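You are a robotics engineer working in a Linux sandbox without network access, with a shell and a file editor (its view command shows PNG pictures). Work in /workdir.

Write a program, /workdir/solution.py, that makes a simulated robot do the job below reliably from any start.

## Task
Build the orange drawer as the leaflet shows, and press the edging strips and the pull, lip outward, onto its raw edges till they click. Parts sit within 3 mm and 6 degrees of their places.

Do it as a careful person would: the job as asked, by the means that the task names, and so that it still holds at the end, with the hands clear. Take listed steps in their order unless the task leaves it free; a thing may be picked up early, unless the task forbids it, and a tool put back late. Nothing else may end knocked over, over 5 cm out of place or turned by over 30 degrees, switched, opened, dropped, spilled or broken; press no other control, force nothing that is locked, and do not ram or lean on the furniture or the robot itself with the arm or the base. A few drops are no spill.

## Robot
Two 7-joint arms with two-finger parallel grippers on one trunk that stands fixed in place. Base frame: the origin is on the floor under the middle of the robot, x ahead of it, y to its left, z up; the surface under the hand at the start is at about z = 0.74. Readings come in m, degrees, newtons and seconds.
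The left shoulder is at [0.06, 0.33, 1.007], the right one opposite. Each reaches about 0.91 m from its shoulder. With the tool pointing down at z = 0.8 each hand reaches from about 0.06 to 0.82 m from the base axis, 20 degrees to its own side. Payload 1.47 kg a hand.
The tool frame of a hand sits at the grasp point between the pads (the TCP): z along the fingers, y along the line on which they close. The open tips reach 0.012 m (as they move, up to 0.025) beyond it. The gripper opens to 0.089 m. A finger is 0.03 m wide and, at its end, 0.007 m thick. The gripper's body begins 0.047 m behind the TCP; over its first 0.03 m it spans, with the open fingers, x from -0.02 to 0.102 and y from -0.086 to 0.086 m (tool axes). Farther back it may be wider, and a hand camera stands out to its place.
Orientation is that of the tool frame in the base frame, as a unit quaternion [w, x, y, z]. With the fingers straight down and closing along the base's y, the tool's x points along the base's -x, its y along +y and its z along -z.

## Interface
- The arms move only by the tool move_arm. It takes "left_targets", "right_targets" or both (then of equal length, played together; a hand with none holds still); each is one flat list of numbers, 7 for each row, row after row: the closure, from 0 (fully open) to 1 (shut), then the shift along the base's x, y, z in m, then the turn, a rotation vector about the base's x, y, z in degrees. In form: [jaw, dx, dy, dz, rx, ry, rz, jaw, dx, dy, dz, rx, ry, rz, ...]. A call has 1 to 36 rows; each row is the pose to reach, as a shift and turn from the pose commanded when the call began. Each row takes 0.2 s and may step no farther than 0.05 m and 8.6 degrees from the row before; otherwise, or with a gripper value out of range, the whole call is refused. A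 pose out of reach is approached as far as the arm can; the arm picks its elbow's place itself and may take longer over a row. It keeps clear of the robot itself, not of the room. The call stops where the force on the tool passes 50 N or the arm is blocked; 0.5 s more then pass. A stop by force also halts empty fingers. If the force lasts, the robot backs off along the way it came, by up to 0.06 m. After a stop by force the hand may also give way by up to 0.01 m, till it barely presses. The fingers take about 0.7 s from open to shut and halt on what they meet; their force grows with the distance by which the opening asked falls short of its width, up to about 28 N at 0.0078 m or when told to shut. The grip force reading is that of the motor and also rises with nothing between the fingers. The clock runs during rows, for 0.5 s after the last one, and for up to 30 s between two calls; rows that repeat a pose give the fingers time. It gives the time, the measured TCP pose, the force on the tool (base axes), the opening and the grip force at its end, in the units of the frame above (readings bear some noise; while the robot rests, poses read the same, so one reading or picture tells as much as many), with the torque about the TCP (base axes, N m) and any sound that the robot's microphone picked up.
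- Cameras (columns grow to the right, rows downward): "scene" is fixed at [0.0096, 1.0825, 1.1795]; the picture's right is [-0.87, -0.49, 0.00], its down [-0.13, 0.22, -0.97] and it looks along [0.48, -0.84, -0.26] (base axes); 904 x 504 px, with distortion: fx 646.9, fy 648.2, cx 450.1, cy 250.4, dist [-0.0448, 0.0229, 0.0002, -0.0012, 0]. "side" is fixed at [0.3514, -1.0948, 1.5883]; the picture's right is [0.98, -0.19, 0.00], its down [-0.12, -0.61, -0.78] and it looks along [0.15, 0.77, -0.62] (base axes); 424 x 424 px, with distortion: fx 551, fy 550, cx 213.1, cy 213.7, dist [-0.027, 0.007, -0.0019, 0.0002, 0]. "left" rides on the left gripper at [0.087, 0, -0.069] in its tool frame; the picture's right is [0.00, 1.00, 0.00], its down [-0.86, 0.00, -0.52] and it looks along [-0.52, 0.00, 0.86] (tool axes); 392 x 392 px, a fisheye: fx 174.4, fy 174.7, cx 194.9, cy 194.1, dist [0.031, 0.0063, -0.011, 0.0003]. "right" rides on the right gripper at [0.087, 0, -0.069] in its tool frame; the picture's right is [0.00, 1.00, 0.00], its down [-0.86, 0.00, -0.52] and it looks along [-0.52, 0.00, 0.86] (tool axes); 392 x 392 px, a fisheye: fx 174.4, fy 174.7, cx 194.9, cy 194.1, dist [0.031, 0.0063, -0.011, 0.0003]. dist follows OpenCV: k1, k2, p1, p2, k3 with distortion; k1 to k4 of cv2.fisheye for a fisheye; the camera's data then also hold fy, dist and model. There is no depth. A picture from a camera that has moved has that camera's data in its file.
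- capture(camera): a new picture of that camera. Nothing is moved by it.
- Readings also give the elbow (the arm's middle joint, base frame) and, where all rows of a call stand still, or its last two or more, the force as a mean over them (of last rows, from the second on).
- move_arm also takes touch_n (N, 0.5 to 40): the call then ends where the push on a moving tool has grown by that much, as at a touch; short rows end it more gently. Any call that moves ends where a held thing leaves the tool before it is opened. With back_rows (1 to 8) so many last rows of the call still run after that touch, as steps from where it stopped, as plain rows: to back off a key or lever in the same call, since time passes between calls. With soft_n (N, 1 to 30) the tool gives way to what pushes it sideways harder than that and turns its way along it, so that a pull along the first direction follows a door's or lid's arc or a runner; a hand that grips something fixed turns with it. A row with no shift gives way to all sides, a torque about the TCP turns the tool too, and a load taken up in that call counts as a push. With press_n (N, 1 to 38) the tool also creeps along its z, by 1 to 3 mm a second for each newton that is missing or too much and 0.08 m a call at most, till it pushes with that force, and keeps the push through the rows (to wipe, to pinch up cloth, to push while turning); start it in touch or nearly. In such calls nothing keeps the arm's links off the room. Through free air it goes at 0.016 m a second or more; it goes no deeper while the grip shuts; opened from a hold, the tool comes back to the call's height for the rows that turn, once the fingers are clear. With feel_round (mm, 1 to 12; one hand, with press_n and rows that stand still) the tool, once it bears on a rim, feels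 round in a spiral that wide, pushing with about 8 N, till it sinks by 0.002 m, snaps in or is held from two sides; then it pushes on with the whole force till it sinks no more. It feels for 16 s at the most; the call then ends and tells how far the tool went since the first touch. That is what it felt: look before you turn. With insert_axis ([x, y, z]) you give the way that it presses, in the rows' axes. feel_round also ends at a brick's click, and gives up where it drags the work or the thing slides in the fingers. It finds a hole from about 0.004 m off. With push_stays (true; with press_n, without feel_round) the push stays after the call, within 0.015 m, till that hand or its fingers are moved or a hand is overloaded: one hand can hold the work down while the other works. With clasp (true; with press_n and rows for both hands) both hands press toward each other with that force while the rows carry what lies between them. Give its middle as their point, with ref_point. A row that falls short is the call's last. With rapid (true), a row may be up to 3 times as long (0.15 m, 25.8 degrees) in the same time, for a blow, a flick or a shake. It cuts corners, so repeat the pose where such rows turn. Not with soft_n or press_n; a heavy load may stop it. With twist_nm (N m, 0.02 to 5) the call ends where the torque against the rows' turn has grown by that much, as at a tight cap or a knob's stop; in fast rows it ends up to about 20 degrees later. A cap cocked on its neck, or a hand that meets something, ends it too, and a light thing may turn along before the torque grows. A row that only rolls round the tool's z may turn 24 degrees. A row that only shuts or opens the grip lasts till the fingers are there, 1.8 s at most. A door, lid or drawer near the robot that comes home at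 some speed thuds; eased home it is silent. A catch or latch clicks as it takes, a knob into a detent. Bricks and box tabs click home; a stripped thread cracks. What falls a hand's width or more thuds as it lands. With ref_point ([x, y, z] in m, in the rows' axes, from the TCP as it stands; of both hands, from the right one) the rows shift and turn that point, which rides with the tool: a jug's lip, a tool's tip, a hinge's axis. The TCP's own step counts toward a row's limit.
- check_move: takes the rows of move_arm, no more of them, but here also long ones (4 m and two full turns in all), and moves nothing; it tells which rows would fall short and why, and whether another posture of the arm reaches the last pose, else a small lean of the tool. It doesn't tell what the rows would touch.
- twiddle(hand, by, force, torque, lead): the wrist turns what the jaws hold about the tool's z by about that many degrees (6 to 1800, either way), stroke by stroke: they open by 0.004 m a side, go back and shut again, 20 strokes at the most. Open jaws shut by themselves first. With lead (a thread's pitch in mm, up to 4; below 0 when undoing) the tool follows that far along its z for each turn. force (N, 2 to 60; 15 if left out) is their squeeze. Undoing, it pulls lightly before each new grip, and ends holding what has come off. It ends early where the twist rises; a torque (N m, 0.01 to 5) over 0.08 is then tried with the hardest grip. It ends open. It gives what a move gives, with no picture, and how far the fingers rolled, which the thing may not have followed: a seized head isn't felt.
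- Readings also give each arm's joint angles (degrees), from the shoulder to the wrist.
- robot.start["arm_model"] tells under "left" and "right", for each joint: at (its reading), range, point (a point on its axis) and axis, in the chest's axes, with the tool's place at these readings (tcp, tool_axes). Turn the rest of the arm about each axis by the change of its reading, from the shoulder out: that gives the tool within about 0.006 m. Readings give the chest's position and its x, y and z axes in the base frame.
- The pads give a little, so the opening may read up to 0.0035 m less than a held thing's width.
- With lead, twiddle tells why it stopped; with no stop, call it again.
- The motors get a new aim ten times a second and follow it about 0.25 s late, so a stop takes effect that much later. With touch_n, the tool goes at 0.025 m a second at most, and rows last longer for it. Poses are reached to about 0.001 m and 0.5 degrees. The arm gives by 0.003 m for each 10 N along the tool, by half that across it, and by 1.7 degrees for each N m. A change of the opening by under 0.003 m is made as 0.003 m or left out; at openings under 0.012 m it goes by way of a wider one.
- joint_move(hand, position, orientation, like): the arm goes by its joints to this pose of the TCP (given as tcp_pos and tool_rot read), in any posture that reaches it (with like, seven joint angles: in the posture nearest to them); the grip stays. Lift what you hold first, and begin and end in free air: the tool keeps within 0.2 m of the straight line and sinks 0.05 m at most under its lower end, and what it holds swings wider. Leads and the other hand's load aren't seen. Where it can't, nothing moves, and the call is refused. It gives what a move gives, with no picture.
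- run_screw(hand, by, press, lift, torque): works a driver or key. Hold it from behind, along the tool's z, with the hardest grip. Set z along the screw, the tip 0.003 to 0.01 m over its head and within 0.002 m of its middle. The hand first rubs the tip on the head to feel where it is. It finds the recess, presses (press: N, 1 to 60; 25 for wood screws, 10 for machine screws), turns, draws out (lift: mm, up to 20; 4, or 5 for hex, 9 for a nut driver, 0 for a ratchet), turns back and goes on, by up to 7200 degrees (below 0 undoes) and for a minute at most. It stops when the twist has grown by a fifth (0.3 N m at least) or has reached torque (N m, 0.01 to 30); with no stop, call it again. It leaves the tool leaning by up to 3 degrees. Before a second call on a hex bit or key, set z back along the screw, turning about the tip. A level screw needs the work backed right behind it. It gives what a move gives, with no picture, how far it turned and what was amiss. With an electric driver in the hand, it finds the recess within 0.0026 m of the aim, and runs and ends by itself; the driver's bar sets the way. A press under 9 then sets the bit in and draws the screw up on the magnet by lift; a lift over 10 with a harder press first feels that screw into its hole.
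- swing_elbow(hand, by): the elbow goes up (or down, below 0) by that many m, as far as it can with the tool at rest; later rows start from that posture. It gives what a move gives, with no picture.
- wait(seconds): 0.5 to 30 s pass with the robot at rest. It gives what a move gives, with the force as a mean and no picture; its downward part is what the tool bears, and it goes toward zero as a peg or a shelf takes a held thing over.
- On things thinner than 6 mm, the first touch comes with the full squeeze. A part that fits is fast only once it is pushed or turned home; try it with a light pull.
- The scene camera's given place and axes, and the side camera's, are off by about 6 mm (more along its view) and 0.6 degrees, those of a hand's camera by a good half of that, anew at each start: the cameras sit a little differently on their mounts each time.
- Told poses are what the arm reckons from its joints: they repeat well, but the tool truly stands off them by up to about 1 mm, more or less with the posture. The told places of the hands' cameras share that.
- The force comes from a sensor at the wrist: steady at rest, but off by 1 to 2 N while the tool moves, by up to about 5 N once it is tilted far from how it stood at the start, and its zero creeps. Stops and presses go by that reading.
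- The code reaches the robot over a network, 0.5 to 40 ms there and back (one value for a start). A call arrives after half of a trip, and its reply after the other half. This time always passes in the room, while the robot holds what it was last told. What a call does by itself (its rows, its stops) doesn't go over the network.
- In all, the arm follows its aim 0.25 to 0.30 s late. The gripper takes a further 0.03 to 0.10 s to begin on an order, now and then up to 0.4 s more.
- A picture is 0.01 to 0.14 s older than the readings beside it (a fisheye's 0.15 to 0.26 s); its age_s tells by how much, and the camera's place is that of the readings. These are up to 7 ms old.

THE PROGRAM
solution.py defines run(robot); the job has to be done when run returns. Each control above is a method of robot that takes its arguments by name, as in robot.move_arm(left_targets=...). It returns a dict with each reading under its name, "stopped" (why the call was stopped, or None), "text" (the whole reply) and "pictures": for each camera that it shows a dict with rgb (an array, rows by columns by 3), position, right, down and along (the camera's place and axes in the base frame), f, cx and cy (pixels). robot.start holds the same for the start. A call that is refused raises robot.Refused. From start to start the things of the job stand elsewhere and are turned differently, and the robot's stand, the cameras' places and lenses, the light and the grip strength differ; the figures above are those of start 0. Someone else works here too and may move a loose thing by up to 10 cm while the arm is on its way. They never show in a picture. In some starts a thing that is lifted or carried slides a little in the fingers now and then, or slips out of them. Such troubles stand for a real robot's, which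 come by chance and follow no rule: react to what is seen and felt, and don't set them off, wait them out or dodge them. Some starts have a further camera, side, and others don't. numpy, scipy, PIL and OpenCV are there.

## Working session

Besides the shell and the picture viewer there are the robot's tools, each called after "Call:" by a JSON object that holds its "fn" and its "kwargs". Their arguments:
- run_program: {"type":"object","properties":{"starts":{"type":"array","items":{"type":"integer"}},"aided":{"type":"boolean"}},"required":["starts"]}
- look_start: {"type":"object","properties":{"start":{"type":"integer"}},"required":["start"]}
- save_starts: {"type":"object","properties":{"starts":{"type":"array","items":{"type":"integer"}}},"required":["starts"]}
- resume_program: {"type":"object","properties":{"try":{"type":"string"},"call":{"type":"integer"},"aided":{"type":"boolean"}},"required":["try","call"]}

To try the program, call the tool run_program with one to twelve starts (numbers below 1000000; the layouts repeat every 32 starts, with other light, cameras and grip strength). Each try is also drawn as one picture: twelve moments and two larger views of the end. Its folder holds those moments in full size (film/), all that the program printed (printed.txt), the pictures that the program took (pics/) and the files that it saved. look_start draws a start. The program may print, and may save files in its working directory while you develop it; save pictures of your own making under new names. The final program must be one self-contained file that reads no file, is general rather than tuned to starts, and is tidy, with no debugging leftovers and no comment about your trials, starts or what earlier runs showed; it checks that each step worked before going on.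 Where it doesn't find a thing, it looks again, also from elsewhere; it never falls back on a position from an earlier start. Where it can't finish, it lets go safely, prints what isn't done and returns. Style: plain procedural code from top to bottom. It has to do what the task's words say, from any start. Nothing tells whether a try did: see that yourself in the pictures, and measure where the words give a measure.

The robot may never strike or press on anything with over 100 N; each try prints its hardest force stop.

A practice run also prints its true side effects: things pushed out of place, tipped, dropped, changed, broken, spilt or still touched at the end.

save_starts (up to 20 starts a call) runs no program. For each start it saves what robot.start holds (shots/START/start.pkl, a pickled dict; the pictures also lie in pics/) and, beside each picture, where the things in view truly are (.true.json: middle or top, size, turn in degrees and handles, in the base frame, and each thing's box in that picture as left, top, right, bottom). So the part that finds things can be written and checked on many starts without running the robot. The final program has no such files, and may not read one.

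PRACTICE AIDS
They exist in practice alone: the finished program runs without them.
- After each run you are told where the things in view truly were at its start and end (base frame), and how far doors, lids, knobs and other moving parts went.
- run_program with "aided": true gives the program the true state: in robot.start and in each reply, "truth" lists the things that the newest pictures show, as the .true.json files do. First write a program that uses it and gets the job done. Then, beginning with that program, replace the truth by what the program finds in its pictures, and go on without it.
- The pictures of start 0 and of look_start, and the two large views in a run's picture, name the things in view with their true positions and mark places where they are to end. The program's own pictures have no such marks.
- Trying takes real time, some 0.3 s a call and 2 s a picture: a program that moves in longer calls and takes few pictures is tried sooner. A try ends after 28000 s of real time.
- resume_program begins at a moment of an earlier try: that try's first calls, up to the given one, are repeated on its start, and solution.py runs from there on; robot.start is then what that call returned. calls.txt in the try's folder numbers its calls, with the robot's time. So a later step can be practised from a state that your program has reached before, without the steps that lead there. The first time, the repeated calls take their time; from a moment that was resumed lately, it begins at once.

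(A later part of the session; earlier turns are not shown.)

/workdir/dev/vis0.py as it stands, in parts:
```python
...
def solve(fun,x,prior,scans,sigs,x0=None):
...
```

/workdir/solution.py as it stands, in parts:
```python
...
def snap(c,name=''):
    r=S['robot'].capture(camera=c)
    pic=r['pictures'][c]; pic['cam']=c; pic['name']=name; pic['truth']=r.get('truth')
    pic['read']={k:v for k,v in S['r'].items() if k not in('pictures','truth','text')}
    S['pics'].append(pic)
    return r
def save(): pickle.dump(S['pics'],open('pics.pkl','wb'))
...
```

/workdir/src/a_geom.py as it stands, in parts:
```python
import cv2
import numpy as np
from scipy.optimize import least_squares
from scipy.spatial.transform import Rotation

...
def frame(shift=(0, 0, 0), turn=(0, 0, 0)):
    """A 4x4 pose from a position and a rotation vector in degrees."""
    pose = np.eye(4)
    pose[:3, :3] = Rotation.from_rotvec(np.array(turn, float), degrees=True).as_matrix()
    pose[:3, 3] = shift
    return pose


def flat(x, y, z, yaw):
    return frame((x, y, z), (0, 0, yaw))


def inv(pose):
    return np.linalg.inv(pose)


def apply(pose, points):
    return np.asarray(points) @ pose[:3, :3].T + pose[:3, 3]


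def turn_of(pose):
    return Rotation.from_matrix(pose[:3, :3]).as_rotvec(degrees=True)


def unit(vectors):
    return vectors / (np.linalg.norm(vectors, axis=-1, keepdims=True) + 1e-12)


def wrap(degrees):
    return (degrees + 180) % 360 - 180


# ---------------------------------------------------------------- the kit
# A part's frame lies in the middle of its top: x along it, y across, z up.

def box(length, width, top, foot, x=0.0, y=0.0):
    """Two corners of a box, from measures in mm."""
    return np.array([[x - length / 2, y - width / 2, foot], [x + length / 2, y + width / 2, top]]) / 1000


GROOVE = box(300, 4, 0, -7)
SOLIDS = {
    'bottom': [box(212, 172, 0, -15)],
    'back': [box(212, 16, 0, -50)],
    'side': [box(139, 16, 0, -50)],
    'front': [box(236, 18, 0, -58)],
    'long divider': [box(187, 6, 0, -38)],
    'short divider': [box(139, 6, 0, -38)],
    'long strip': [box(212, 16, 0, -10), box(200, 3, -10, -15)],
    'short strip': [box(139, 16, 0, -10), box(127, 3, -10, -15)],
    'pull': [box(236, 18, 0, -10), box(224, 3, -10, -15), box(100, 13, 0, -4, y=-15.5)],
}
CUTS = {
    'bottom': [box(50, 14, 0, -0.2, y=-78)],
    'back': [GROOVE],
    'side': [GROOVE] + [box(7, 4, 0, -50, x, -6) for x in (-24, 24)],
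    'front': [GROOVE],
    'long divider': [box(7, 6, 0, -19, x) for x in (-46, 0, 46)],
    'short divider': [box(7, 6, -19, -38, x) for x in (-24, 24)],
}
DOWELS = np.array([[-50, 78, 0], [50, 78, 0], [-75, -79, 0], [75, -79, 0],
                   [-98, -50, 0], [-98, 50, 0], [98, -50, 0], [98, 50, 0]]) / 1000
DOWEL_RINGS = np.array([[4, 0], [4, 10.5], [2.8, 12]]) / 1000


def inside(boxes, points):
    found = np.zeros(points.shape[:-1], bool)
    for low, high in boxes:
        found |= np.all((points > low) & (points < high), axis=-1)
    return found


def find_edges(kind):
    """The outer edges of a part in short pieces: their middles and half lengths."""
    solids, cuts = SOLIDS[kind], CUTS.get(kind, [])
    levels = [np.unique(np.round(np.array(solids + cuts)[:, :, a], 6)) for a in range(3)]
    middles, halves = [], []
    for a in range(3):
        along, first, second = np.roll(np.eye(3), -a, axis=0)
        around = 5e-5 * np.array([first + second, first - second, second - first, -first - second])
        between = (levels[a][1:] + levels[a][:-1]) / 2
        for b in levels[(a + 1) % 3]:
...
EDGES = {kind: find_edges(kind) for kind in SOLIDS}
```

View /workdir/v/a.png

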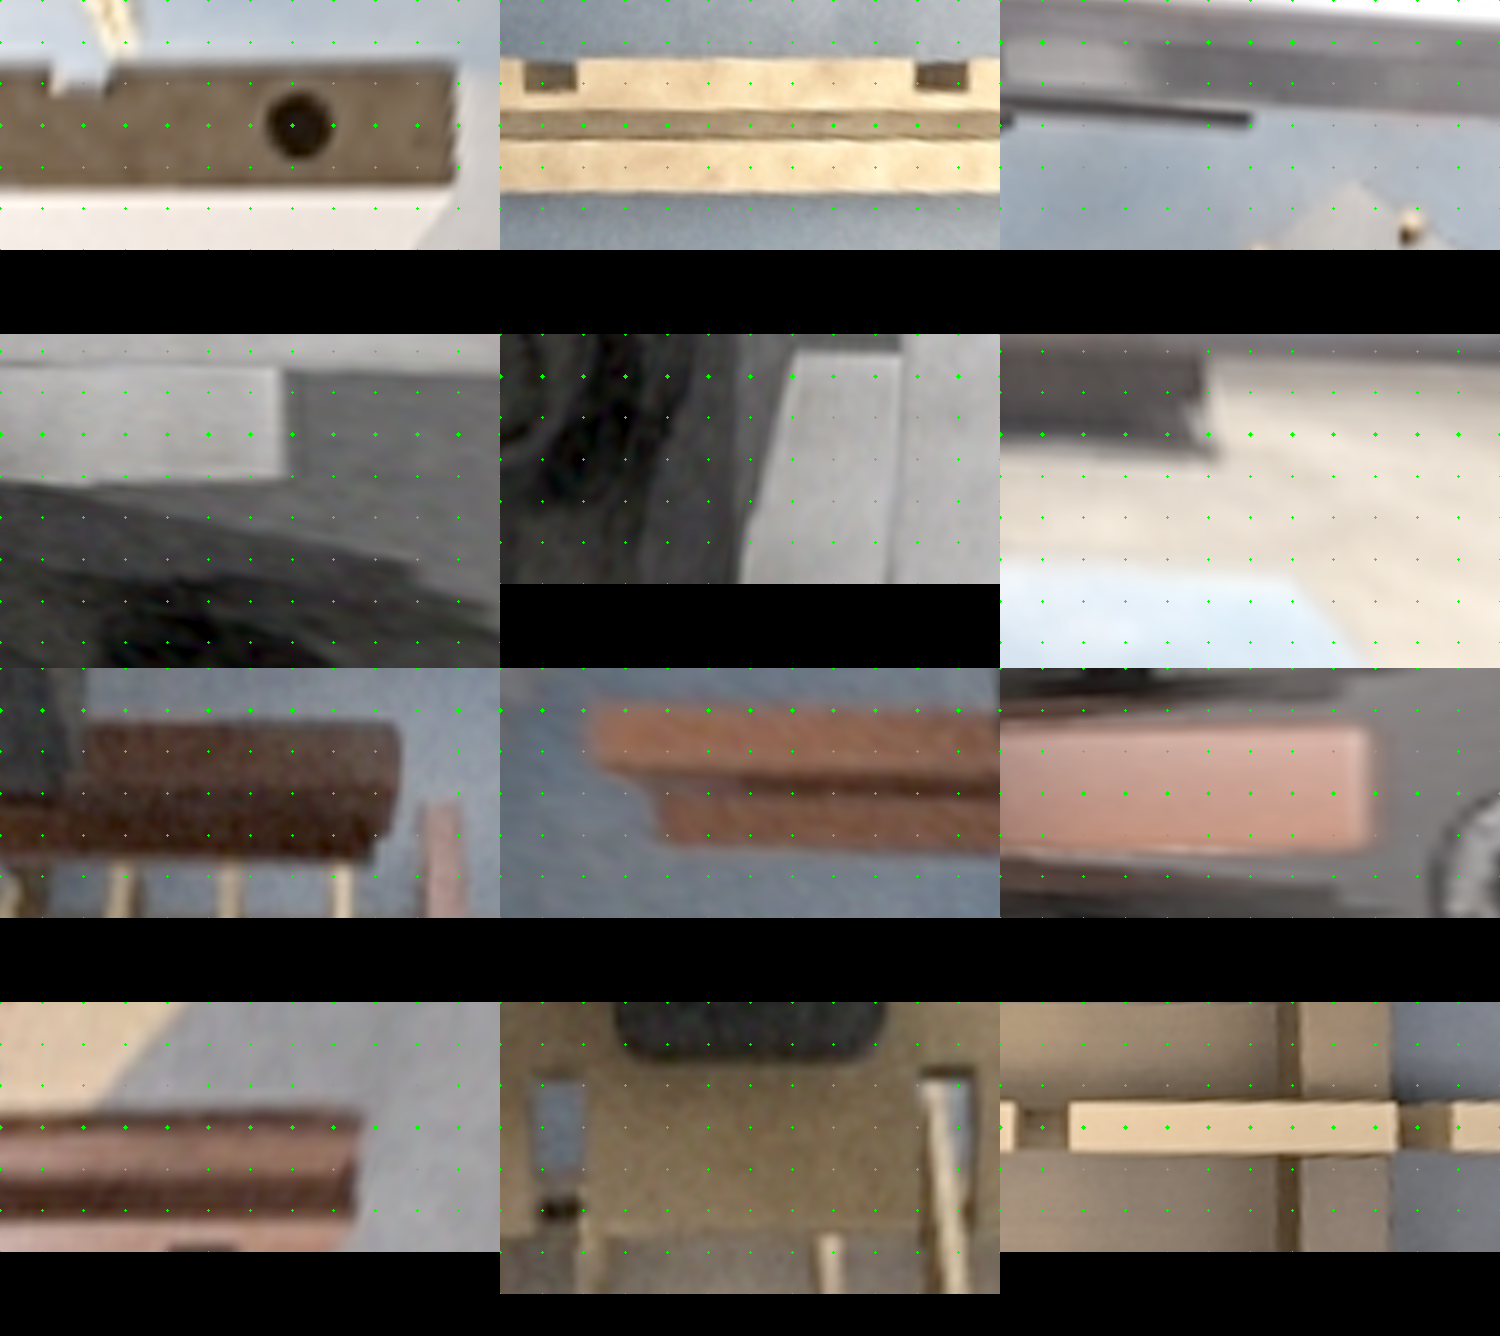

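```bash
cd /workdir/src; cp a_geom.py ../dev/a_geom_old.py; python3 - <<'E'
s=open('a_geom.py').read()
a=s.index("GROOVE =");b=s.index("def inside")
s=s[:a]+'''SOLIDS = {
    'bottom': [box(211.4, 171.4, 0, -16)],
    'back': [box(212, 16, 0, -50)],
    'side': [box(139, 16, 0, -50)],
    'front': [box(236, 18, 0, -58)],
    'long divider': [box(187, 6, 0, -38)],
    'short divider': [box(138.6, 6, 0, -38)],
    'long strip': [box(211.4, 15.4, 0, -8), box(209, 3, -8, -15)],
    'short strip': [box(138.4, 15.4, 0, -8), box(136, 3, -8, -15)],
    'pull': [box(235.6, 17.6, 0, -8), box(233, 3, -8, -15), box(100, 13.4, 0, -2, y=-15.5),
             box(100, 2, -2, -9, y=-21.2)],
}
GROOVE = box(300, 3.6, 0, -8)
CUTS = {
    'bottom': [box(50, 14.4, 0, -0.2, y=-78)],
    'back': [GROOVE],
    'side': [GROOVE] + [box(6.7, 4, 0, -50, x, -6) for x in (-23.3, 23.3)],
    'front': [GROOVE],
    'long divider': [box(6.7, 6, 0, -19.5, x) for x in (-46, 0, 46)],
    'short divider': [box(6.7, 6, -18.5, -38, x) for x in (-23.3, 23.3)],
}
DOWELS = np.array([[-50, 78, 0], [50, 78, 0], [-75, -79, 0], [75, -79, 0],
                   [-98, -50, 0], [-98, 50, 0], [98, -50, 0], [98, 50, 0]]) / 1000
DOWEL_RINGS = np.array([[3.85, 0.4], [3.85, 9.8], [2.8, 11]]) / 1000
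DOWEL_BOXES = [box(5, 5, 10, 0, x, y) for x, y, _ in DOWELS * 1000]
SIZE = {kind: np.array([*(boxes[0][1] - boxes[0][0])[:2], -min(b[0, 2] for b in boxes)])
        for kind, boxes in SOLIDS.items()}
WALLS = ('back', 'side', 'front')
DIVIDERS = ('long divider', 'short divider')
STRIPS = ('long strip', 'short strip', 'pull')
ONE_WAY = ('side', 'pull')
TABLE = 0.74
HALF_TURN = flat(0, 0, 0, 180)

# The leaflet's steps: each part's place in the frame of the bottom, whose FRONT label lies at -y.
STEPS = [
    ('back', [flat(0, 0.078, 0.05, 0)]),
    ('side', [flat(-0.098, 0, 0.05, 90), flat(0.098, 0, 0.05, -90)]),
    ('front', [flat(0, -0.079, 0.058, 0)]),
    ('long divider', [flat(0, y, 0.038, 0) for y in (0.0233, -0.0233)]),
    ('short divider', [flat(x, 0, 0.038, 90) for x in (0, -0.046, 0.046)]),
    ('long strip', [flat(0, 0.078, 0.058, 0)]),
    ('short strip', [flat(x, 0, 0.058, 90) for x in (-0.098, 0.098)]),
    ('pull', [flat(0, -0.079, 0.066, 0)]),
]


'''+s[b:]
s=s.replace("import cv2\n","from itertools import product\nfrom types import SimpleNamespace\n\nimport cv2\n").replace("from scipy.optimize import least_squares\n","")
s=s.replace('''def wrap(degrees):
    return (degrees + 180) % 360 - 180
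''','''def wrap(degrees):
    return (degrees + 180) % 360 - 180


def bearing(vector):
    return np.degrees(np.arctan2(vector[1], vector[0]))


def level(pose):
    """The upright frame with this pose's origin and heading."""
    return flat(*pose[:3, 3], bearing(pose[:3, 0]))


def raised(pose, height):
    return frame((0, 0, height)) @ pose


def nudge(axes, change):
    """The motion that a change (mm and degrees) along and about these axes makes."""
    return axes @ frame(np.array(change[:3]) / 1000, change[3:]) @ inv(axes)


def offset(pose, other):
    """Where the other pose lies in this one's axes (mm and degrees)."""
    between = inv(pose) @ other
    return np.r_[between[:3, 3] * 1000, turn_of(between)]
''')
open('a_geom.py','w').write(s)
E
cat > b_motion.py <<'E'
# ---------------------------------------------------------------- the arms

HANDS = ('left', 'right')
OTHER = {'left': 'right', 'right': 'left'}
SIDE = {'left': 1, 'right': -1}
SHOULDER = {hand: np.array([0.06, 0.33 * SIDE[hand], 1.007]) for hand in HANDS}
CAMERA = np.array([0.087, 0, -0.069])
DOWN = frame(turn=(180, 0, 0))
OPEN = 0.089
TIP = 0.0253
REACH = 0.64
CLEAR_HEIGHT = TABLE + 0.1

cell = SimpleNamespace()


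def tool(hand):
    w, x, y, z = cell.reading[hand + '_tool_rot']
    return frame(cell.reading[hand + '_tcp_pos'], Rotation.from_quat([x, y, z, w]).as_rotvec(degrees=True))


def opening(hand):
    return cell.reading[hand + '_grip_width']


def tip_length(width):
    """How far the finger tips stand beyond the TCP at this opening."""
    return np.interp(width, [0.032, 0.048, 0.062, 0.076, OPEN], [TIP, 0.0237, 0.0211, 0.0175, 0.0127])


def heading(pose):
    """Which way the camera's side of a hand faces, whatever the hand's lean."""
    return bearing([pose[0, 0] - pose[1, 1], pose[1, 0] + pose[0, 1]])


def stretch(hand, pose):
    """The distance from the shoulder to the wrist that a tool pose takes."""
    x, y, z = apply(inv(pose), SHOULDER[hand])
    return np.hypot(np.hypot(x, y) - 0.076, z + 0.247)


def wrist_turn(hand, pose):
    """How far from its middle the last joint stands, roughly, at a tool pose."""
    return wrap(heading(pose) - bearing(pose[:3, 3] - SHOULDER[hand]))


def leaned(hand, pose, pivot=(0, 0, 0)):
    """The pose, leaned toward the shoulder just as far as the arm needs to reach it."""
    point = apply(pose, pivot)
    axes = flat(*point, bearing(point - SHOULDER[hand]))
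    for lean in range(46):
        result = nudge(axes, [0, 0, 0, 0, -lean, 0]) @ pose
        if stretch(hand, result) <= REACH:
            break
    return result


def line(start, goal, step=0.045, spin=None):
    """Poses that lead from start to goal; spin is the turn about the vertical on the way."""
    if spin is None:
        spin = wrap(heading(goal) - heading(start))
    shift = goal[:3, 3] - start[:3, 3]
    lean = turn_of(flat(0, 0, 0, -spin) @ goal @ inv(start))
    count = int(max(np.linalg.norm(shift) / step, (abs(spin) + np.linalg.norm(lean)) / 8.2)) + 1
    poses = []
    for share in np.arange(1, count + 1) / count:
        pose = flat(0, 0, 0, spin * share) @ frame(turn=lean * share) @ start
        pose[:3, 3] = start[:3, 3] + shift * share
        poses.append(pose)
    return poses


def as_rows(hand, start, poses):
    closure = float(np.clip(1 - cell.jaw[hand] / OPEN, 0, 1))
    return [float(value) for pose in poses
            for value in (closure, *(pose[:3, 3] - start[:3, 3]), *turn_of(pose @ inv(start)))]


def follow(hand, poses, **options):
    """Run a hand through the poses. Returns whether it got to the end unstopped."""
    start = tool(hand)
    while poses:
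        count = min(len(poses), 36)
        count = next((i for i in range(count) if np.linalg.norm(turn_of(poses[i] @ inv(start))) > 170), count)
        rows = as_rows(hand, start, poses[:count])
        cell.reading = cell.robot.move_arm(**{hand + '_targets': rows}, **options)
        log_call(hand, options)  # DEV
        cell.clicks += 'click' in cell.reading['text']
        if cell.reading['stopped']:
            return False
        start, poses = poses[count - 1], poses[count:]
    return True


def move(hand, goal, step=0.045, **options):
    return follow(hand, line(tool(hand), goal, step), **options)


def settle(hand, goal):
    """Move in free air, and correct till the reading agrees with the goal."""
    for _ in range(4):
        if not follow(hand, line(tool(hand), goal, 0.02) + [goal]):
            return False
        error = abs(offset(goal, tool(hand)))
        log('   settle', offset(goal, tool(hand)))  # DEV
        if error[:2].max() < 0.16 and error[2] < 0.4 and error[3:].max() < 0.13:
            break
    return True


def set_jaw(hand, width):
    cell.jaw[hand] = width
    follow(hand, [tool(hand)] * 3)


def turn_between(hand, start, goal):
    """The turn about the vertical that keeps the last joint inside its range."""
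    joint = cell.reading[hand + '_joint angles'][6] * SIDE[hand]
    now = joint + wrap(wrist_turn(hand, start) - joint)
    swing = wrap(bearing(goal[:3, 3] - SHOULDER[hand]) - bearing(start[:3, 3] - SHOULDER[hand]))
    return wrist_turn(hand, goal) - now + swing


def corners(kind):
    return np.array([corner for solid in SOLIDS[kind] for corner in product(*solid.T)])


def aloft(hand, pose):
    """The pose, raised till the fingers and their load pass over everything on the table."""
    points = np.array(list(product((-0.015, 0.015), (-0.03, 0.03), [TIP])))
    if cell.held[hand]:
        points = np.r_[points, apply(cell.held[hand].grip, corners(cell.held[hand].kind))]
    return leaned(hand, raised(pose, max(0, CLEAR_HEIGHT - apply(pose, points)[:, 2].min())))


def travel(hand, goal):
    """Go up, across and down to the goal, making wide turns well short of the leaflet."""
    start = tool(hand)
    first, last = aloft(hand, start), aloft(hand, goal)
    spin = turn_between(hand, first, last)
    before, after = first.copy(), last.copy()
    if abs(spin) > 25 or np.linalg.norm(first[:2, 3] - last[:2, 3]) > 0.1:
        for pose in (before, after):
            pose[0, 3] = min(pose[0, 3], cell.turning_x + 0.5 * max(0, pose[2, 3] - 0.88))
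    poses = []
    for a, b, turn in ((start, first, None), (first, before, None), (before, after, spin),
                       (after, last, None), (last, goal, None)):
        if not np.allclose(a, b) or turn:
            poses += line(a, b, spin=turn)
    return follow(hand, poses + [goal])


def park(hand):
    """Take a hand out of the other's way, to its own side of the table."""
    goal = flat(0.33, 0.5 * SIDE[hand], 1.0, 20 * SIDE[hand]) @ DOWN
    if np.linalg.norm(tool(hand)[:3, 3] - goal[:3, 3]) > 0.01:
        travel(hand, goal)
E
cat > c_vision.py <<'E'
# ---------------------------------------------------------------- measuring in pictures

def snap(hand):
    """A picture of a hand's camera, as brightness and two colour differences."""
    data = cell.robot.capture(camera=hand)['pictures'][hand]
    axes = Rotation.from_matrix(np.array([data['right'], data['down'], data['along']]).T)
    half = opening(hand) * 500
    fingers = [box(34, 16, tip_length(opening(hand)) * 1000 + 1, -70, y=s * (half + 7.5)) for s in (-1, 1)]
    knuckles = [box(36, 45, -18, -70, y=s * (half + 24)) for s in (-1, 1)]
    mix = np.array([[0.33, 1, -0.5], [0.34, 0, 1], [0.33, -1, -0.5]], np.float32)
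    picture = SimpleNamespace(
        hand=hand, tool=tool(hand), told=frame(data['position'], axes.as_rotvec(degrees=True)),
        image=data['rgb'].astype(np.float32) @ mix, gripper=fingers + knuckles + [box(76, 150, -48, -200)],
        focal=np.array([data['f'], data['fy']]), centre=np.array([data['cx'], data['cy']]), dist=data['dist'])
    log_picture(picture, data)  # DEV
    return picture


def eye(picture):
    return picture.told @ cell.mount[picture.hand]


def project(picture, points):
    local = apply(inv(eye(picture)), points)
    radius = np.hypot(local[..., 0], local[..., 1]) + 1e-12
    angle = np.minimum(np.arctan2(radius, local[..., 2]), 1.3)
    scale = angle * np.polyval([*picture.dist[::-1], 1], angle ** 2) / radius
    return local[..., :2] * scale[..., None] * picture.focal + picture.centre


def visible(picture, points, blockers):
    """Which points lie inside the picture and behind neither the gripper nor the blockers."""
    origin = eye(picture)[:3, 3]
    seen = np.linalg.norm(project(picture, points) - picture.centre, axis=-1) < picture.image.shape[0] / 2 - 7
    points = points + unit(origin - points) * 0.0004
    for pose, boxes in [(picture.tool, picture.gripper), *blockers]:
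        start = apply(inv(pose), origin)
        rays = (points - origin) @ pose[:3, :3] + 1e-12
        for low, high in boxes:
            a, b = (low - start) / rays, (high - start) / rays
            enter, leave = np.minimum(a, b).max(-1), np.maximum(a, b).min(-1)
            seen &= (enter >= leave) | (enter >= 1) | (leave <= 0)
    return seen


def solids_of(model, pose):
    """The boxes of a model, which is a list of parts with their places in it."""
    return [(pose @ place, SOLIDS[kind] + DOWEL_BOXES * (kind == 'bottom')) for kind, place in model]


def alone(kind):
    return [(kind, np.eye(4))]


def dowel_outlines(origin):
    """Edge pieces on the dowels' outlines, as they are seen from a point."""
    rays = unit(DOWELS + [0, 0, 0.006] - origin)[:, None]
    sideways = unit(np.cross(rays, [0, 0, 1.0]))
    angles = np.radians([0, 0, 50, 90, 130, 180, 180, 230, 270, 310])[:, None]
    outward = sideways * np.cos(angles) + np.cross(rays, sideways) * np.sin(angles)
    rings = unit(outward * [1, 1, 0])[:, :, None] * DOWEL_RINGS[:, :1] + DOWEL_RINGS[:, 1:] * [0, 0, 1]
    outermost = (rings * outward[:, :, None]).sum(-1).argmax(-1)
    points = np.take_along_axis(rings, outermost[..., None, None], 2)[:, :, 0]
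    points[:, [0, 1, 5, 6], 2] = [0.003, 0.008, 0.003, 0.008]
    return (DOWELS[:, None] + points).reshape(-1, 3), np.cross(outward, rays).reshape(-1, 3) * 0.0007


def edges_in_view(picture, model, pose, blockers):
    """The model's edge pieces that the picture can show, with their normals in the picture."""
    origin = eye(picture)[:3, 3]
    pieces = [(pose @ place, *EDGES[kind]) for kind, place in model]
    if model[0][0] == 'bottom':
        pieces.append((pose, *dowel_outlines(apply(inv(pose), origin))))
    middles = np.concatenate([apply(place, points) for place, points, _ in pieces])
    halves = np.concatenate([spans @ place[:3, :3].T for place, _, spans in pieces])
    spans = project(picture, middles + halves) - project(picture, middles - halves)
    keep = visible(picture, middles, solids_of(model, pose) + list(blockers))
    keep &= np.linalg.norm(spans, axis=1) > 0.6
    middles, halves, spans = middles[keep], halves[keep], spans[keep]
    pixels, tangents = project(picture, middles), unit(spans)
    normals = tangents @ [[0, 1], [-1, 0]]
    # Of two edges that run together in the picture, only the nearer one is measured.
    apart = abs(pixels @ normals.T - (pixels * normals).sum(1))
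    along = abs(pixels @ tangents.T - (pixels * tangents).sum(1))
    depth = np.linalg.norm(np.cross(middles - origin, unit(halves)), axis=1)
    keep = ~((apart < 2) & (along < 0.6 * np.linalg.norm(spans, axis=1)) & (abs(tangents @ tangents.T) > 0.95)
             & (depth[:, None] > depth + 0.003)).any(1)
    return middles[keep], halves[keep], normals[keep]


def scan_edges(picture, model, pose, axes, reach, blockers):
    """For each edge piece in view: where it lies, how its picture moves with the model (pixels for
    each mm and degree about the axes), and the places and strengths of the steps in colour across it."""
    middles, halves, normals = edges_in_view(picture, model, pose, blockers)
    across = np.arange(-reach - 1, reach + 1.01, 0.5)
    profile = np.zeros((0, len(across), 3))
    if len(middles):
        pixels = project(picture, middles[:, None] + np.linspace(-0.86, 0.86, 7)[:, None] * halves[:, None])
        grid = (pixels[:, :, None] + across[:, None] * normals[:, None, None]).astype(np.float32)
        samples = cv2.remap(picture.image, grid.reshape(len(middles), -1, 2), None, cv2.INTER_CUBIC)
        profile = samples.reshape(len(middles), 7, len(across), 3).mean(1)
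    slope = np.linalg.norm(profile[:, 2:] - profile[:, :-2], axis=-1)
    before, here, after = slope[:, :-2], slope[:, 1:-1], slope[:, 2:]
    peak = (here >= before) & (here > after)
    places = across[2:-2] + peak * 0.25 * (before - after) / np.minimum(before - 2 * here + after, -1e-6)
    contrast = here / (profile[:, 2:-2, 0] + 30)
    pixels = project(picture, middles)
    shifts = np.stack([((project(picture, middles + axis * 1e-5) - pixels) * normals).sum(1) * 100
                       for axis in axes[:3, :3].T], axis=1)
    turns = np.cross(apply(inv(axes), middles), shifts) * np.radians(1000)
    return (apply(inv(pose), middles), halves @ pose[:3, :3], np.c_[shifts, turns], places,
            peak * contrast ** 2 / (contrast ** 2 + 0.05 ** 2))


def match(places, strengths, expected, blur):
    """Each edge piece's miss from its likeliest step in colour, and the weight of that step."""
    weights = strengths * np.exp(-0.5 * ((places - expected[:, None]) / blur) ** 2)
    best = (np.arange(len(places)), weights.argmax(1))
    return places[best] - expected, weights[best]


def coarse_change(gains, strengths, spread):
    """Search a few axes at a time for the change that lays most edges on steps in colour."""
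    soft = np.pad(cv2.GaussianBlur(cv2.dilate(strengths, np.ones((1, 3))), (5, 1), 0), ((0, 0), (1, 1)))
    middle, change = soft.shape[1] // 2, np.zeros(6)
    for group in ([1, 5], [0], [2, 4], [1, 3], [0]):
        trials = np.tile(change, (21 ** len(group), 1))
        trials[:, group] = np.array(list(product(np.linspace(-2.5, 2.5, 21), repeat=len(group)))) * spread[group]
        columns = np.clip(np.rint(trials @ gains.T * 2).astype(int) + middle, 0, 2 * middle)
        scores = soft[np.arange(len(soft)), columns].sum(1) - 0.1 * ((trials / spread) ** 2).sum(1)
        change = trials[scores.argmax()]
    return change


def fit(pictures, model, guess, spread, reaches=(8, 3, 2), blockers=(), axes=None):
    """Lay a model's edges on those in the pictures. spread tells how far off the guess may be,
    in mm and degrees, along and about the axes (the guess's level frame unless given)."""
    axes = level(guess) if axes is None else axes
    spread, total = np.array(spread, float), np.zeros(6)
    for reach in reaches:
        scans = [scan_edges(p, model, nudge(axes, total) @ guess, axes, reach, blockers) for p in pictures]
        middles, halves, gains, places, strengths = (np.concatenate(column) for column in zip(*scans))
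        change = coarse_change(gains, strengths, spread) if reach > 4 and len(gains) else np.zeros(6)
        for blur in min(reach, 3) * np.array([0.45, 0.4, 0.3, 0.3]):
            misses, weights = match(places, strengths, gains @ change, blur)
            firmness = gains.T @ (gains * weights[:, None]) / 0.16 + np.diag(spread ** -2)
            change += np.linalg.solve(firmness, gains.T @ (weights * misses) / 0.16 - (total + change) / spread ** 2)
        total += change
    weights = match(places, strengths, gains @ change, 0.8)[1]
    ends = (abs(halves[:, 0]) < 1e-5) & (abs(middles[:, 0]) > SIZE[model[0][0]][0] / 2 - 0.003)
    return SimpleNamespace(pose=nudge(axes, total) @ guess, change=total, firmness=firmness, middles=middles,
                           halves=halves, weights=weights, score=weights.sum() / (len(weights) + 3),
                           ends=weights[ends].sum() / (ends.sum() + 0.5))


def viewpoint(hand, x, y, height, yaw=0, pitch=25):
    """The tool pose that puts the camera this high over a point of the table."""
    return leaned(hand, flat(x, y, TABLE + height, yaw) @ DOWN @ frame(turn=(0, pitch, 0)) @ frame(-CAMERA), CAMERA)


def look_from(hand, pose):
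    park(OTHER[hand])
    if not cell.held[hand]:
        cell.jaw[hand] = OPEN
    travel(hand, pose)
    return snap(hand)


def calibrate(hand):
    """Find how the camera sits on the hand, from views all round the drawer's bottom."""
    x, y = cell.drawer[:2, 3]
    ahead = bearing(cell.drawer[:3, 3] - SHOULDER[hand])
    pictures = []
    for turn, height, pitch, out in ((-95, 0.25, 20, 0), (-90, 0.19, 0, 0.04), (0, 0.2, 15, 0.03),
                                     (0, 0.27, 30, 0), (90, 0.19, 0, 0.04), (95, 0.25, 20, 0)):
        spot = apply(flat(x - 0.02, y, 0, ahead + turn), (out, 0, 0))
        pictures.append(look_from(hand, viewpoint(hand, *spot[:2], height, ahead + turn, pitch)))
    model, wobble = alone('bottom'), np.diag(np.array([0.5, 0.5, 0.5, 0.1, 0.1, 0.1]) ** 2)
    for spread, reach in (((5, 5, 3, 0.3, 0.3, 1), 14), ((2, 2, 2, 0.5, 0.5, 0.5), 5), ((3, 3, 3, 1, 1, 1), 3)):
        prior = np.array([4, 4, 5, 0.4, 0.4, 0.4, 50, 50, 0.3, 0.05, 0.05, 10]) ** -2.0
        so_far = np.r_[offset(np.eye(4), cell.mount[hand]), np.zeros(6)]
        firmness, pull = np.diag(prior), -prior * so_far
        for picture in pictures:
            seen = fit([picture], model, cell.drawer, spread, (reach, 3, 2))
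            if seen.score > 0.45:
                by_mount = [offset(seen.pose, nudge(eye(picture), step) @ seen.pose) * 100 for step in np.eye(6) / 100]
                gains = np.c_[-np.array(by_mount).T, np.eye(6)]
                trust = inv(inv(seen.firmness) + wobble)
                firmness += gains.T @ trust @ gains
                pull += gains.T @ trust @ offset(cell.drawer, seen.pose)
            if reach == 3: log('  cal', round(seen.score, 2), seen.change)  # DEV
        change = np.linalg.solve(firmness, pull)
        cell.mount[hand] = cell.mount[hand] @ nudge(np.eye(4), change[:6])
        cell.drawer = cell.drawer @ flat(*change[6:8] / 1000, 0, change[11])
    log('mount', hand, offset(np.eye(4), cell.mount[hand]), offset(np.eye(4), cell.drawer))  # DEV
    return pictures
E
cat > z_dev.py <<'E'
import pickle, time, builtins
np.set_printoptions(precision=2, suppress=True, linewidth=200)
DEV = SimpleNamespace(pics=[], truth=[], calls=0, out=[], t0=time.time())
NAME = {'drawer bottom':'bottom','edge pull strip':'pull','long divider':'long divider','short divider':'short divider','long drawer back':'back','long edging strip':'long strip','short edging strip':'short strip','orange drawer front':'front','slotted drawer side':'side'}
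def log(*a):
    with open('log.txt', 'a') as f: builtins.print(f'[{DEV.calls} p{len(DEV.pics)-1}]', *[round(float(x),2) if isinstance(x,(float,np.floating)) else x for x in a], file=f)
def log_call(hand, options):
    r = cell.reading
    extra = [l for l in r['text'].split('\n') if not l.startswith(('left_', 'right_', 'time_s', 'chest', 'left joints', 'right joints'))]
    if extra or options or r['stopped']:
        log('    call', hand, options, np.array(r[hand+'_tcp_pos'])*1000, r[hand+'_force'], r[hand+'_torque'], r[hand+'_grip_width']*1000, ' | '.join(extra).replace('the force on the tool changed by as much as was asked','TOUCH').replace("; the commanded pose now lies on the row's line, as far along as the tool got",''))
def log_picture(p, data):
    d = dict(vars(p)); del d['image']; d.update(call=DEV.calls, truth=DEV.truth, mount=cell.mount[p.hand].copy(), state=pickle.dumps({k: v for k, v in vars(cell).items() if k not in ('robot', 'reading', 'views', 'free')}))
    DEV.pics.append(d)
def spy(robot):
    def wrapped(name):
        def call(**kw):
            DEV.calls += 1
            r = getattr(robot, name)(**kw)
            DEV.truth = r.get('truth') or DEV.truth
            return r
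        return call
    DEV.truth = robot.start.get('truth', [])
    return SimpleNamespace(start=robot.start, Refused=robot.Refused, **{n: wrapped(n) for n in ('move_arm', 'capture', 'check_move', 'joint_move', 'wait', 'swing_elbow')})
def from_truth(tr):
    out = []
    for t in tr:
        k = NAME.get(t['name'])
        if not k: continue
        b = np.array(SOLIDS[k]); c = (b[:,0].min(0)+b[:,1].max(0))/2
        T = flat(*t['centre'], t['yaw']) @ frame(-c)
        if k == 'bottom': T[2,3] = .756
        out.append(SimpleNamespace(kind=k, pose=T, tilt=t['tilt']))
    return out
def log_truth(kind, pose):
    c = [p for p in from_truth(DEV.truth) if p.kind == kind]
    if c:
        p = min(c, key=lambda p: np.linalg.norm(p.pose[:3,3]-pose[:3,3])); log('  truth', kind, offset(level(pose), p.pose)[[0,1,2,5]], 'tilt', p.tilt)
real_run = run
def run(robot):
    try:
        real_run(spy(robot))
    finally:
        log('real time', time.time()-DEV.t0, 'cpu', time.process_time())
        pickle.dump(DEV.pics, open('pics.pkl', 'wb'))
        if hasattr(cell, 'free'): np.save('free.npy', cell.free)
E
cat > ../dev/t1.py <<'E'
def grip_of(kind):
    depth = .025 if kind in WALLS else .016 if kind in DIVIDERS else .007
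    return frame((-max(0, SIZE[kind][0]/2 - .108), -.0066*(kind=='pull'), TIP-depth))

def pick(hand, part, flip):
    kind = part.kind
    g = grip_of(kind); 
    if flip: g[0,3] *= -1
    g = g @ flat(0,0,0,180*flip) @ DOWN
    park(OTHER[hand])
    cell.jaw[hand] = SIZE[kind][1] + .016 + .014*(kind=='pull')
    travel(hand, raised(part.pose @ g, .04))
    p = snap(hand)
    others = [b for q in cell.loose if q is not part for b in solids_of(alone(q.kind), q.pose)]
    s = fit([p], alone(kind), part.pose, (2,2,.7,.3,.2,1), (12,3,2), others)
    log('pick', kind, s.score, s.ends, s.change)
    goal = level(s.pose) @ g
    move(hand, raised(goal, .028)); move(hand, goal, .005, touch_n=6)
    set_jaw(hand, 0)
    part.grip = inv(tool(hand)) @ s.pose
    s = fit([snap(hand)], alone(kind), s.pose, (1,1,.5,.1,.2,.5), (12,3,2), axes=tool(hand))
    log(' gripped', opening(hand)*1000, cell.reading[hand+'_force'], s.score, s.ends, s.change)
    part.grip = inv(tool(hand)) @ s.pose
    log(' grip', offset(inv(g), part.grip))
    cell.held[hand] = part; cell.loose = [q for q in cell.loose if q is not part]
    move(hand, raised(tool(hand), .025), .01)

def align(hand, place, height, n=3):
    part = cell.held[hand]
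    for i in range(n):
        settle(hand, raised(cell.drawer @ place, height) @ inv(part.grip))
        p = snap(hand)
        s = fit([p], alone(part.kind), p.tool @ part.grip, (1,.3,.5,.1,.3,.3), (8,3,2), axes=p.tool)
        w = fit([p], alone(part.kind), p.tool @ part.grip, (5,.3,4,.1,4,.3), (20,3,2), axes=p.tool)
        part.grip = inv(p.tool) @ s.pose
        d = fit([p], cell.built, cell.drawer, (1,1,.5,.05,.05,.4), (6,3,2), solids_of(alone(part.kind), s.pose))
        cell.drawer = d.pose
        e = offset(raised(cell.drawer @ place, height), s.pose)
        log(' align part', s.score, s.change, 'wide', w.score, w.change, '\n     drawer', d.score, d.change, 'err', e)
        if abs(e[:2]).max() < .15 and abs(e[5]) < .1: return
    settle(hand, raised(cell.drawer @ place, height) @ inv(part.grip))

def insert(hand, place):
    part = cell.held[hand]; kind = part.kind
    entry = {'long divider': .05, 'short divider': .038}.get(kind, .011 if kind in WALLS else .007)
    away = {'side': (0,-.002,0), 'front': (0,-.002,0), 'short divider': (0,.002,0), 'short strip': (0,.002,0)}.get(kind, (0,0,0))
    top = .062 if kind not in STRIPS else .02
    travel(hand, raised(cell.drawer @ frame(away) @ place, top) @ inv(part.grip))
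    align(hand, frame(away) @ place, top, 1)
    h = .052 if kind == 'short divider' else entry + .002
    move(hand, raised(cell.drawer @ frame(away) @ place, h) @ inv(part.grip), .005, touch_n=5)
    align(hand, place, h)
    seat = cell.drawer @ place @ inv(part.grip)
    gap = lambda: (tool(hand)[2,3]-seat[2,3])*1000
    ok = move(hand, raised(tool(hand), entry - .005 - h), .001, touch_n=4)
    log(' entry', ok, gap(), entry*1000)
    if not ok and gap() > entry*1000-2:
        follow(hand, [tool(hand)]*3, press_n=12, feel_round=2)
        log(' felt', gap(), offset(seat, tool(hand)))
    if gap() > 8: move(hand, raised(tool(hand), -gap()/1000+.003), .003, touch_n=15)
    move(hand, raised(tool(hand), -gap()/1000-.012), .001, touch_n=28 if kind not in DIVIDERS else 12)
    log(' pushed', gap(), cell.clicks)
    cell.held[hand] = None
    set_jaw(hand, opening(hand)+.012)
    move(hand, raised(tool(hand), .04), .015)
    p = snap(hand); log_truth(kind, cell.drawer @ place)
    if kind in STRIPS:
        cell.jaw[hand] = 0
        for x in (0, -.35, .35):
            T = tool(hand); T[:3,3] = apply(cell.drawer @ place, (x*SIZE[kind][0], 0, TIP))
            move(hand, raised(T, .012)); move(hand, raised(T, -.012), .0015, touch_n=28)
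            log(' pressed', x, (tool(hand)[2,3]-T[2,3])*1000, cell.clicks); move(hand, raised(T, .012))
        move(hand, raised(seat, .04)); p = snap(hand); log_truth(kind, cell.drawer @ place)
    d = fit([p], cell.built, cell.drawer, (1,1,.5,.05,.05,.4), (6,3,2), solids_of([(kind, place)], cell.drawer))
    s = fit([p], alone(kind), d.pose @ place, (1,1,2,.3,1,.5), (6,3,2), solids_of(cell.built, d.pose))
    log(' placed', d.score, d.change, s.score, s.change)
    cell.drawer = level(d.pose)
    cell.built.append((kind, place))

def run(robot):
    vars(cell).update(robot=robot, reading=robot.start, clicks=0, jaw={h: OPEN for h in HANDS}, held={h: None for h in HANDS}, mount={h: np.eye(4) for h in HANDS}, built=alone('bottom'))
    T = from_truth(DEV.truth)
    cell.drawer = [p for p in T if p.kind == 'bottom'][0].pose; cell.loose = [p for p in T if p.kind != 'bottom']
    cell.turning_x = max(.4, cell.drawer[0,3]-.03)
    calibrate('right'); calibrate('left')
    for kind, places in STEPS:
        for place in places:
            part = [p for p in cell.loose if p.kind == kind][0]
            hand = 'left' if kind in WALLS or kind == 'pull' else 'right'
            opts = [(f, place @ flat(0,0,0,t)) for f in (0,1) for t in ((0,) if kind in ONE_WAY else (0,180))]
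            f, pl = min(opts, key=lambda o: sum(wrist_turn(hand, T @ flat(0,0,0,180*o[0]) @ DOWN)**2 for T in (part.pose, cell.drawer @ o[1])))
            pick(hand, part, f); insert(hand, pl)
    park('left')
E
cd ..; cat > mk.sh <<'E'
#!/bin/bash
# dev build: mk.sh file...  (files after the base layers)
cd /workdir; for f in src/a_geom.py src/b_motion.py src/c_vision.py "$@" src/z_dev.py; do cat $f; echo; echo; done > solution.py; python3 -c "import ast;ast.parse(open('solution.py').read())"
E
chmod +x mk.sh; ./mk.sh dev/t1.py
```

```text
(no output)
```

Call:
{"fn": "run_program", "kwargs": {"starts": [18], "aided": true}}

```text
start 18: the program ran to its end; ended at 839 s after 619 calls; force stops 2, the hardest at 52 N; side effects: none; picture: runs/006_start18/film.png
truly, at the start (base frame, m): drawer bottom middle [0.384, 0.097, 0.753], turned -52.0 degrees; orange drawer front middle [0.48, 0.415, 0.775], turned -90.0 degrees; long drawer back middle [0.425, 0.415, 0.771], turned -90.0 degrees; slotted drawer side middle [0.571, 0.202, 0.765], turned 93.0 degrees; slotted drawer side middle [0.552, 0.454, 0.765], turned 71.0 degrees; long divider middle [0.499, -0.165, 0.765], turned -90.0 degrees; long divider middle [0.538, -0.165, 0.765], turned -90.0 degrees; short divider middle [0.382, -0.165, 0.765], turned -90.0 degrees; short divider middle [0.421, -0.151, 0.765], turned -90.0 degrees; short divider middle [0.46, -0.165, 0.765], turned -90.0 degrees; short edging strip middle [0.207, -0.127, 0.747], turned -83.0 degrees; short edging strip middle [0.304, -0.165, 0.761], turned -90.0 degrees; long edging strip middle [0.343, -0.165, 0.761], turned -90.0 degrees; edge pull strip middle [0.259, 0.415, 0.761], turned -90.0 degrees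; leaflet middle [0.754, 0.112, 0.873], turned -96.0 degrees
truly, at the end (base frame, m): drawer bottom middle [0.377, 0.096, 0.753], turned -51.0 degrees; orange drawer front middle [0.315, 0.046, 0.785], turned 128.0 degrees; long drawer back middle [0.437, 0.145, 0.781], turned 129.0 degrees; slotted drawer side middle [0.316, 0.173, 0.781], turned 39.0 degrees; slotted drawer side middle [0.438, 0.019, 0.781], turned -141.0 degrees; long divider middle [0.392, 0.107, 0.784], turned -53.0 degrees; long divider middle [0.359, 0.081, 0.784], turned -52.0 degrees; short divider middle [0.338, 0.144, 0.773], turned -141.0 degrees; short divider middle [0.322, 0.164, 0.782], turned -141.0 degrees; short divider middle [0.369, 0.105, 0.787], turned -142.0 degrees; short edging strip middle [0.322, 0.179, 0.812], turned -141.0 degrees; short edging strip middle [0.399, 0.071, 0.803], turned -162.0 degrees; long edging strip middle [0.443, 0.137, 0.807], turned -51.0 degrees; edge pull strip middle [0.307, 0.046, 0.815], turned -52.0 degrees
```

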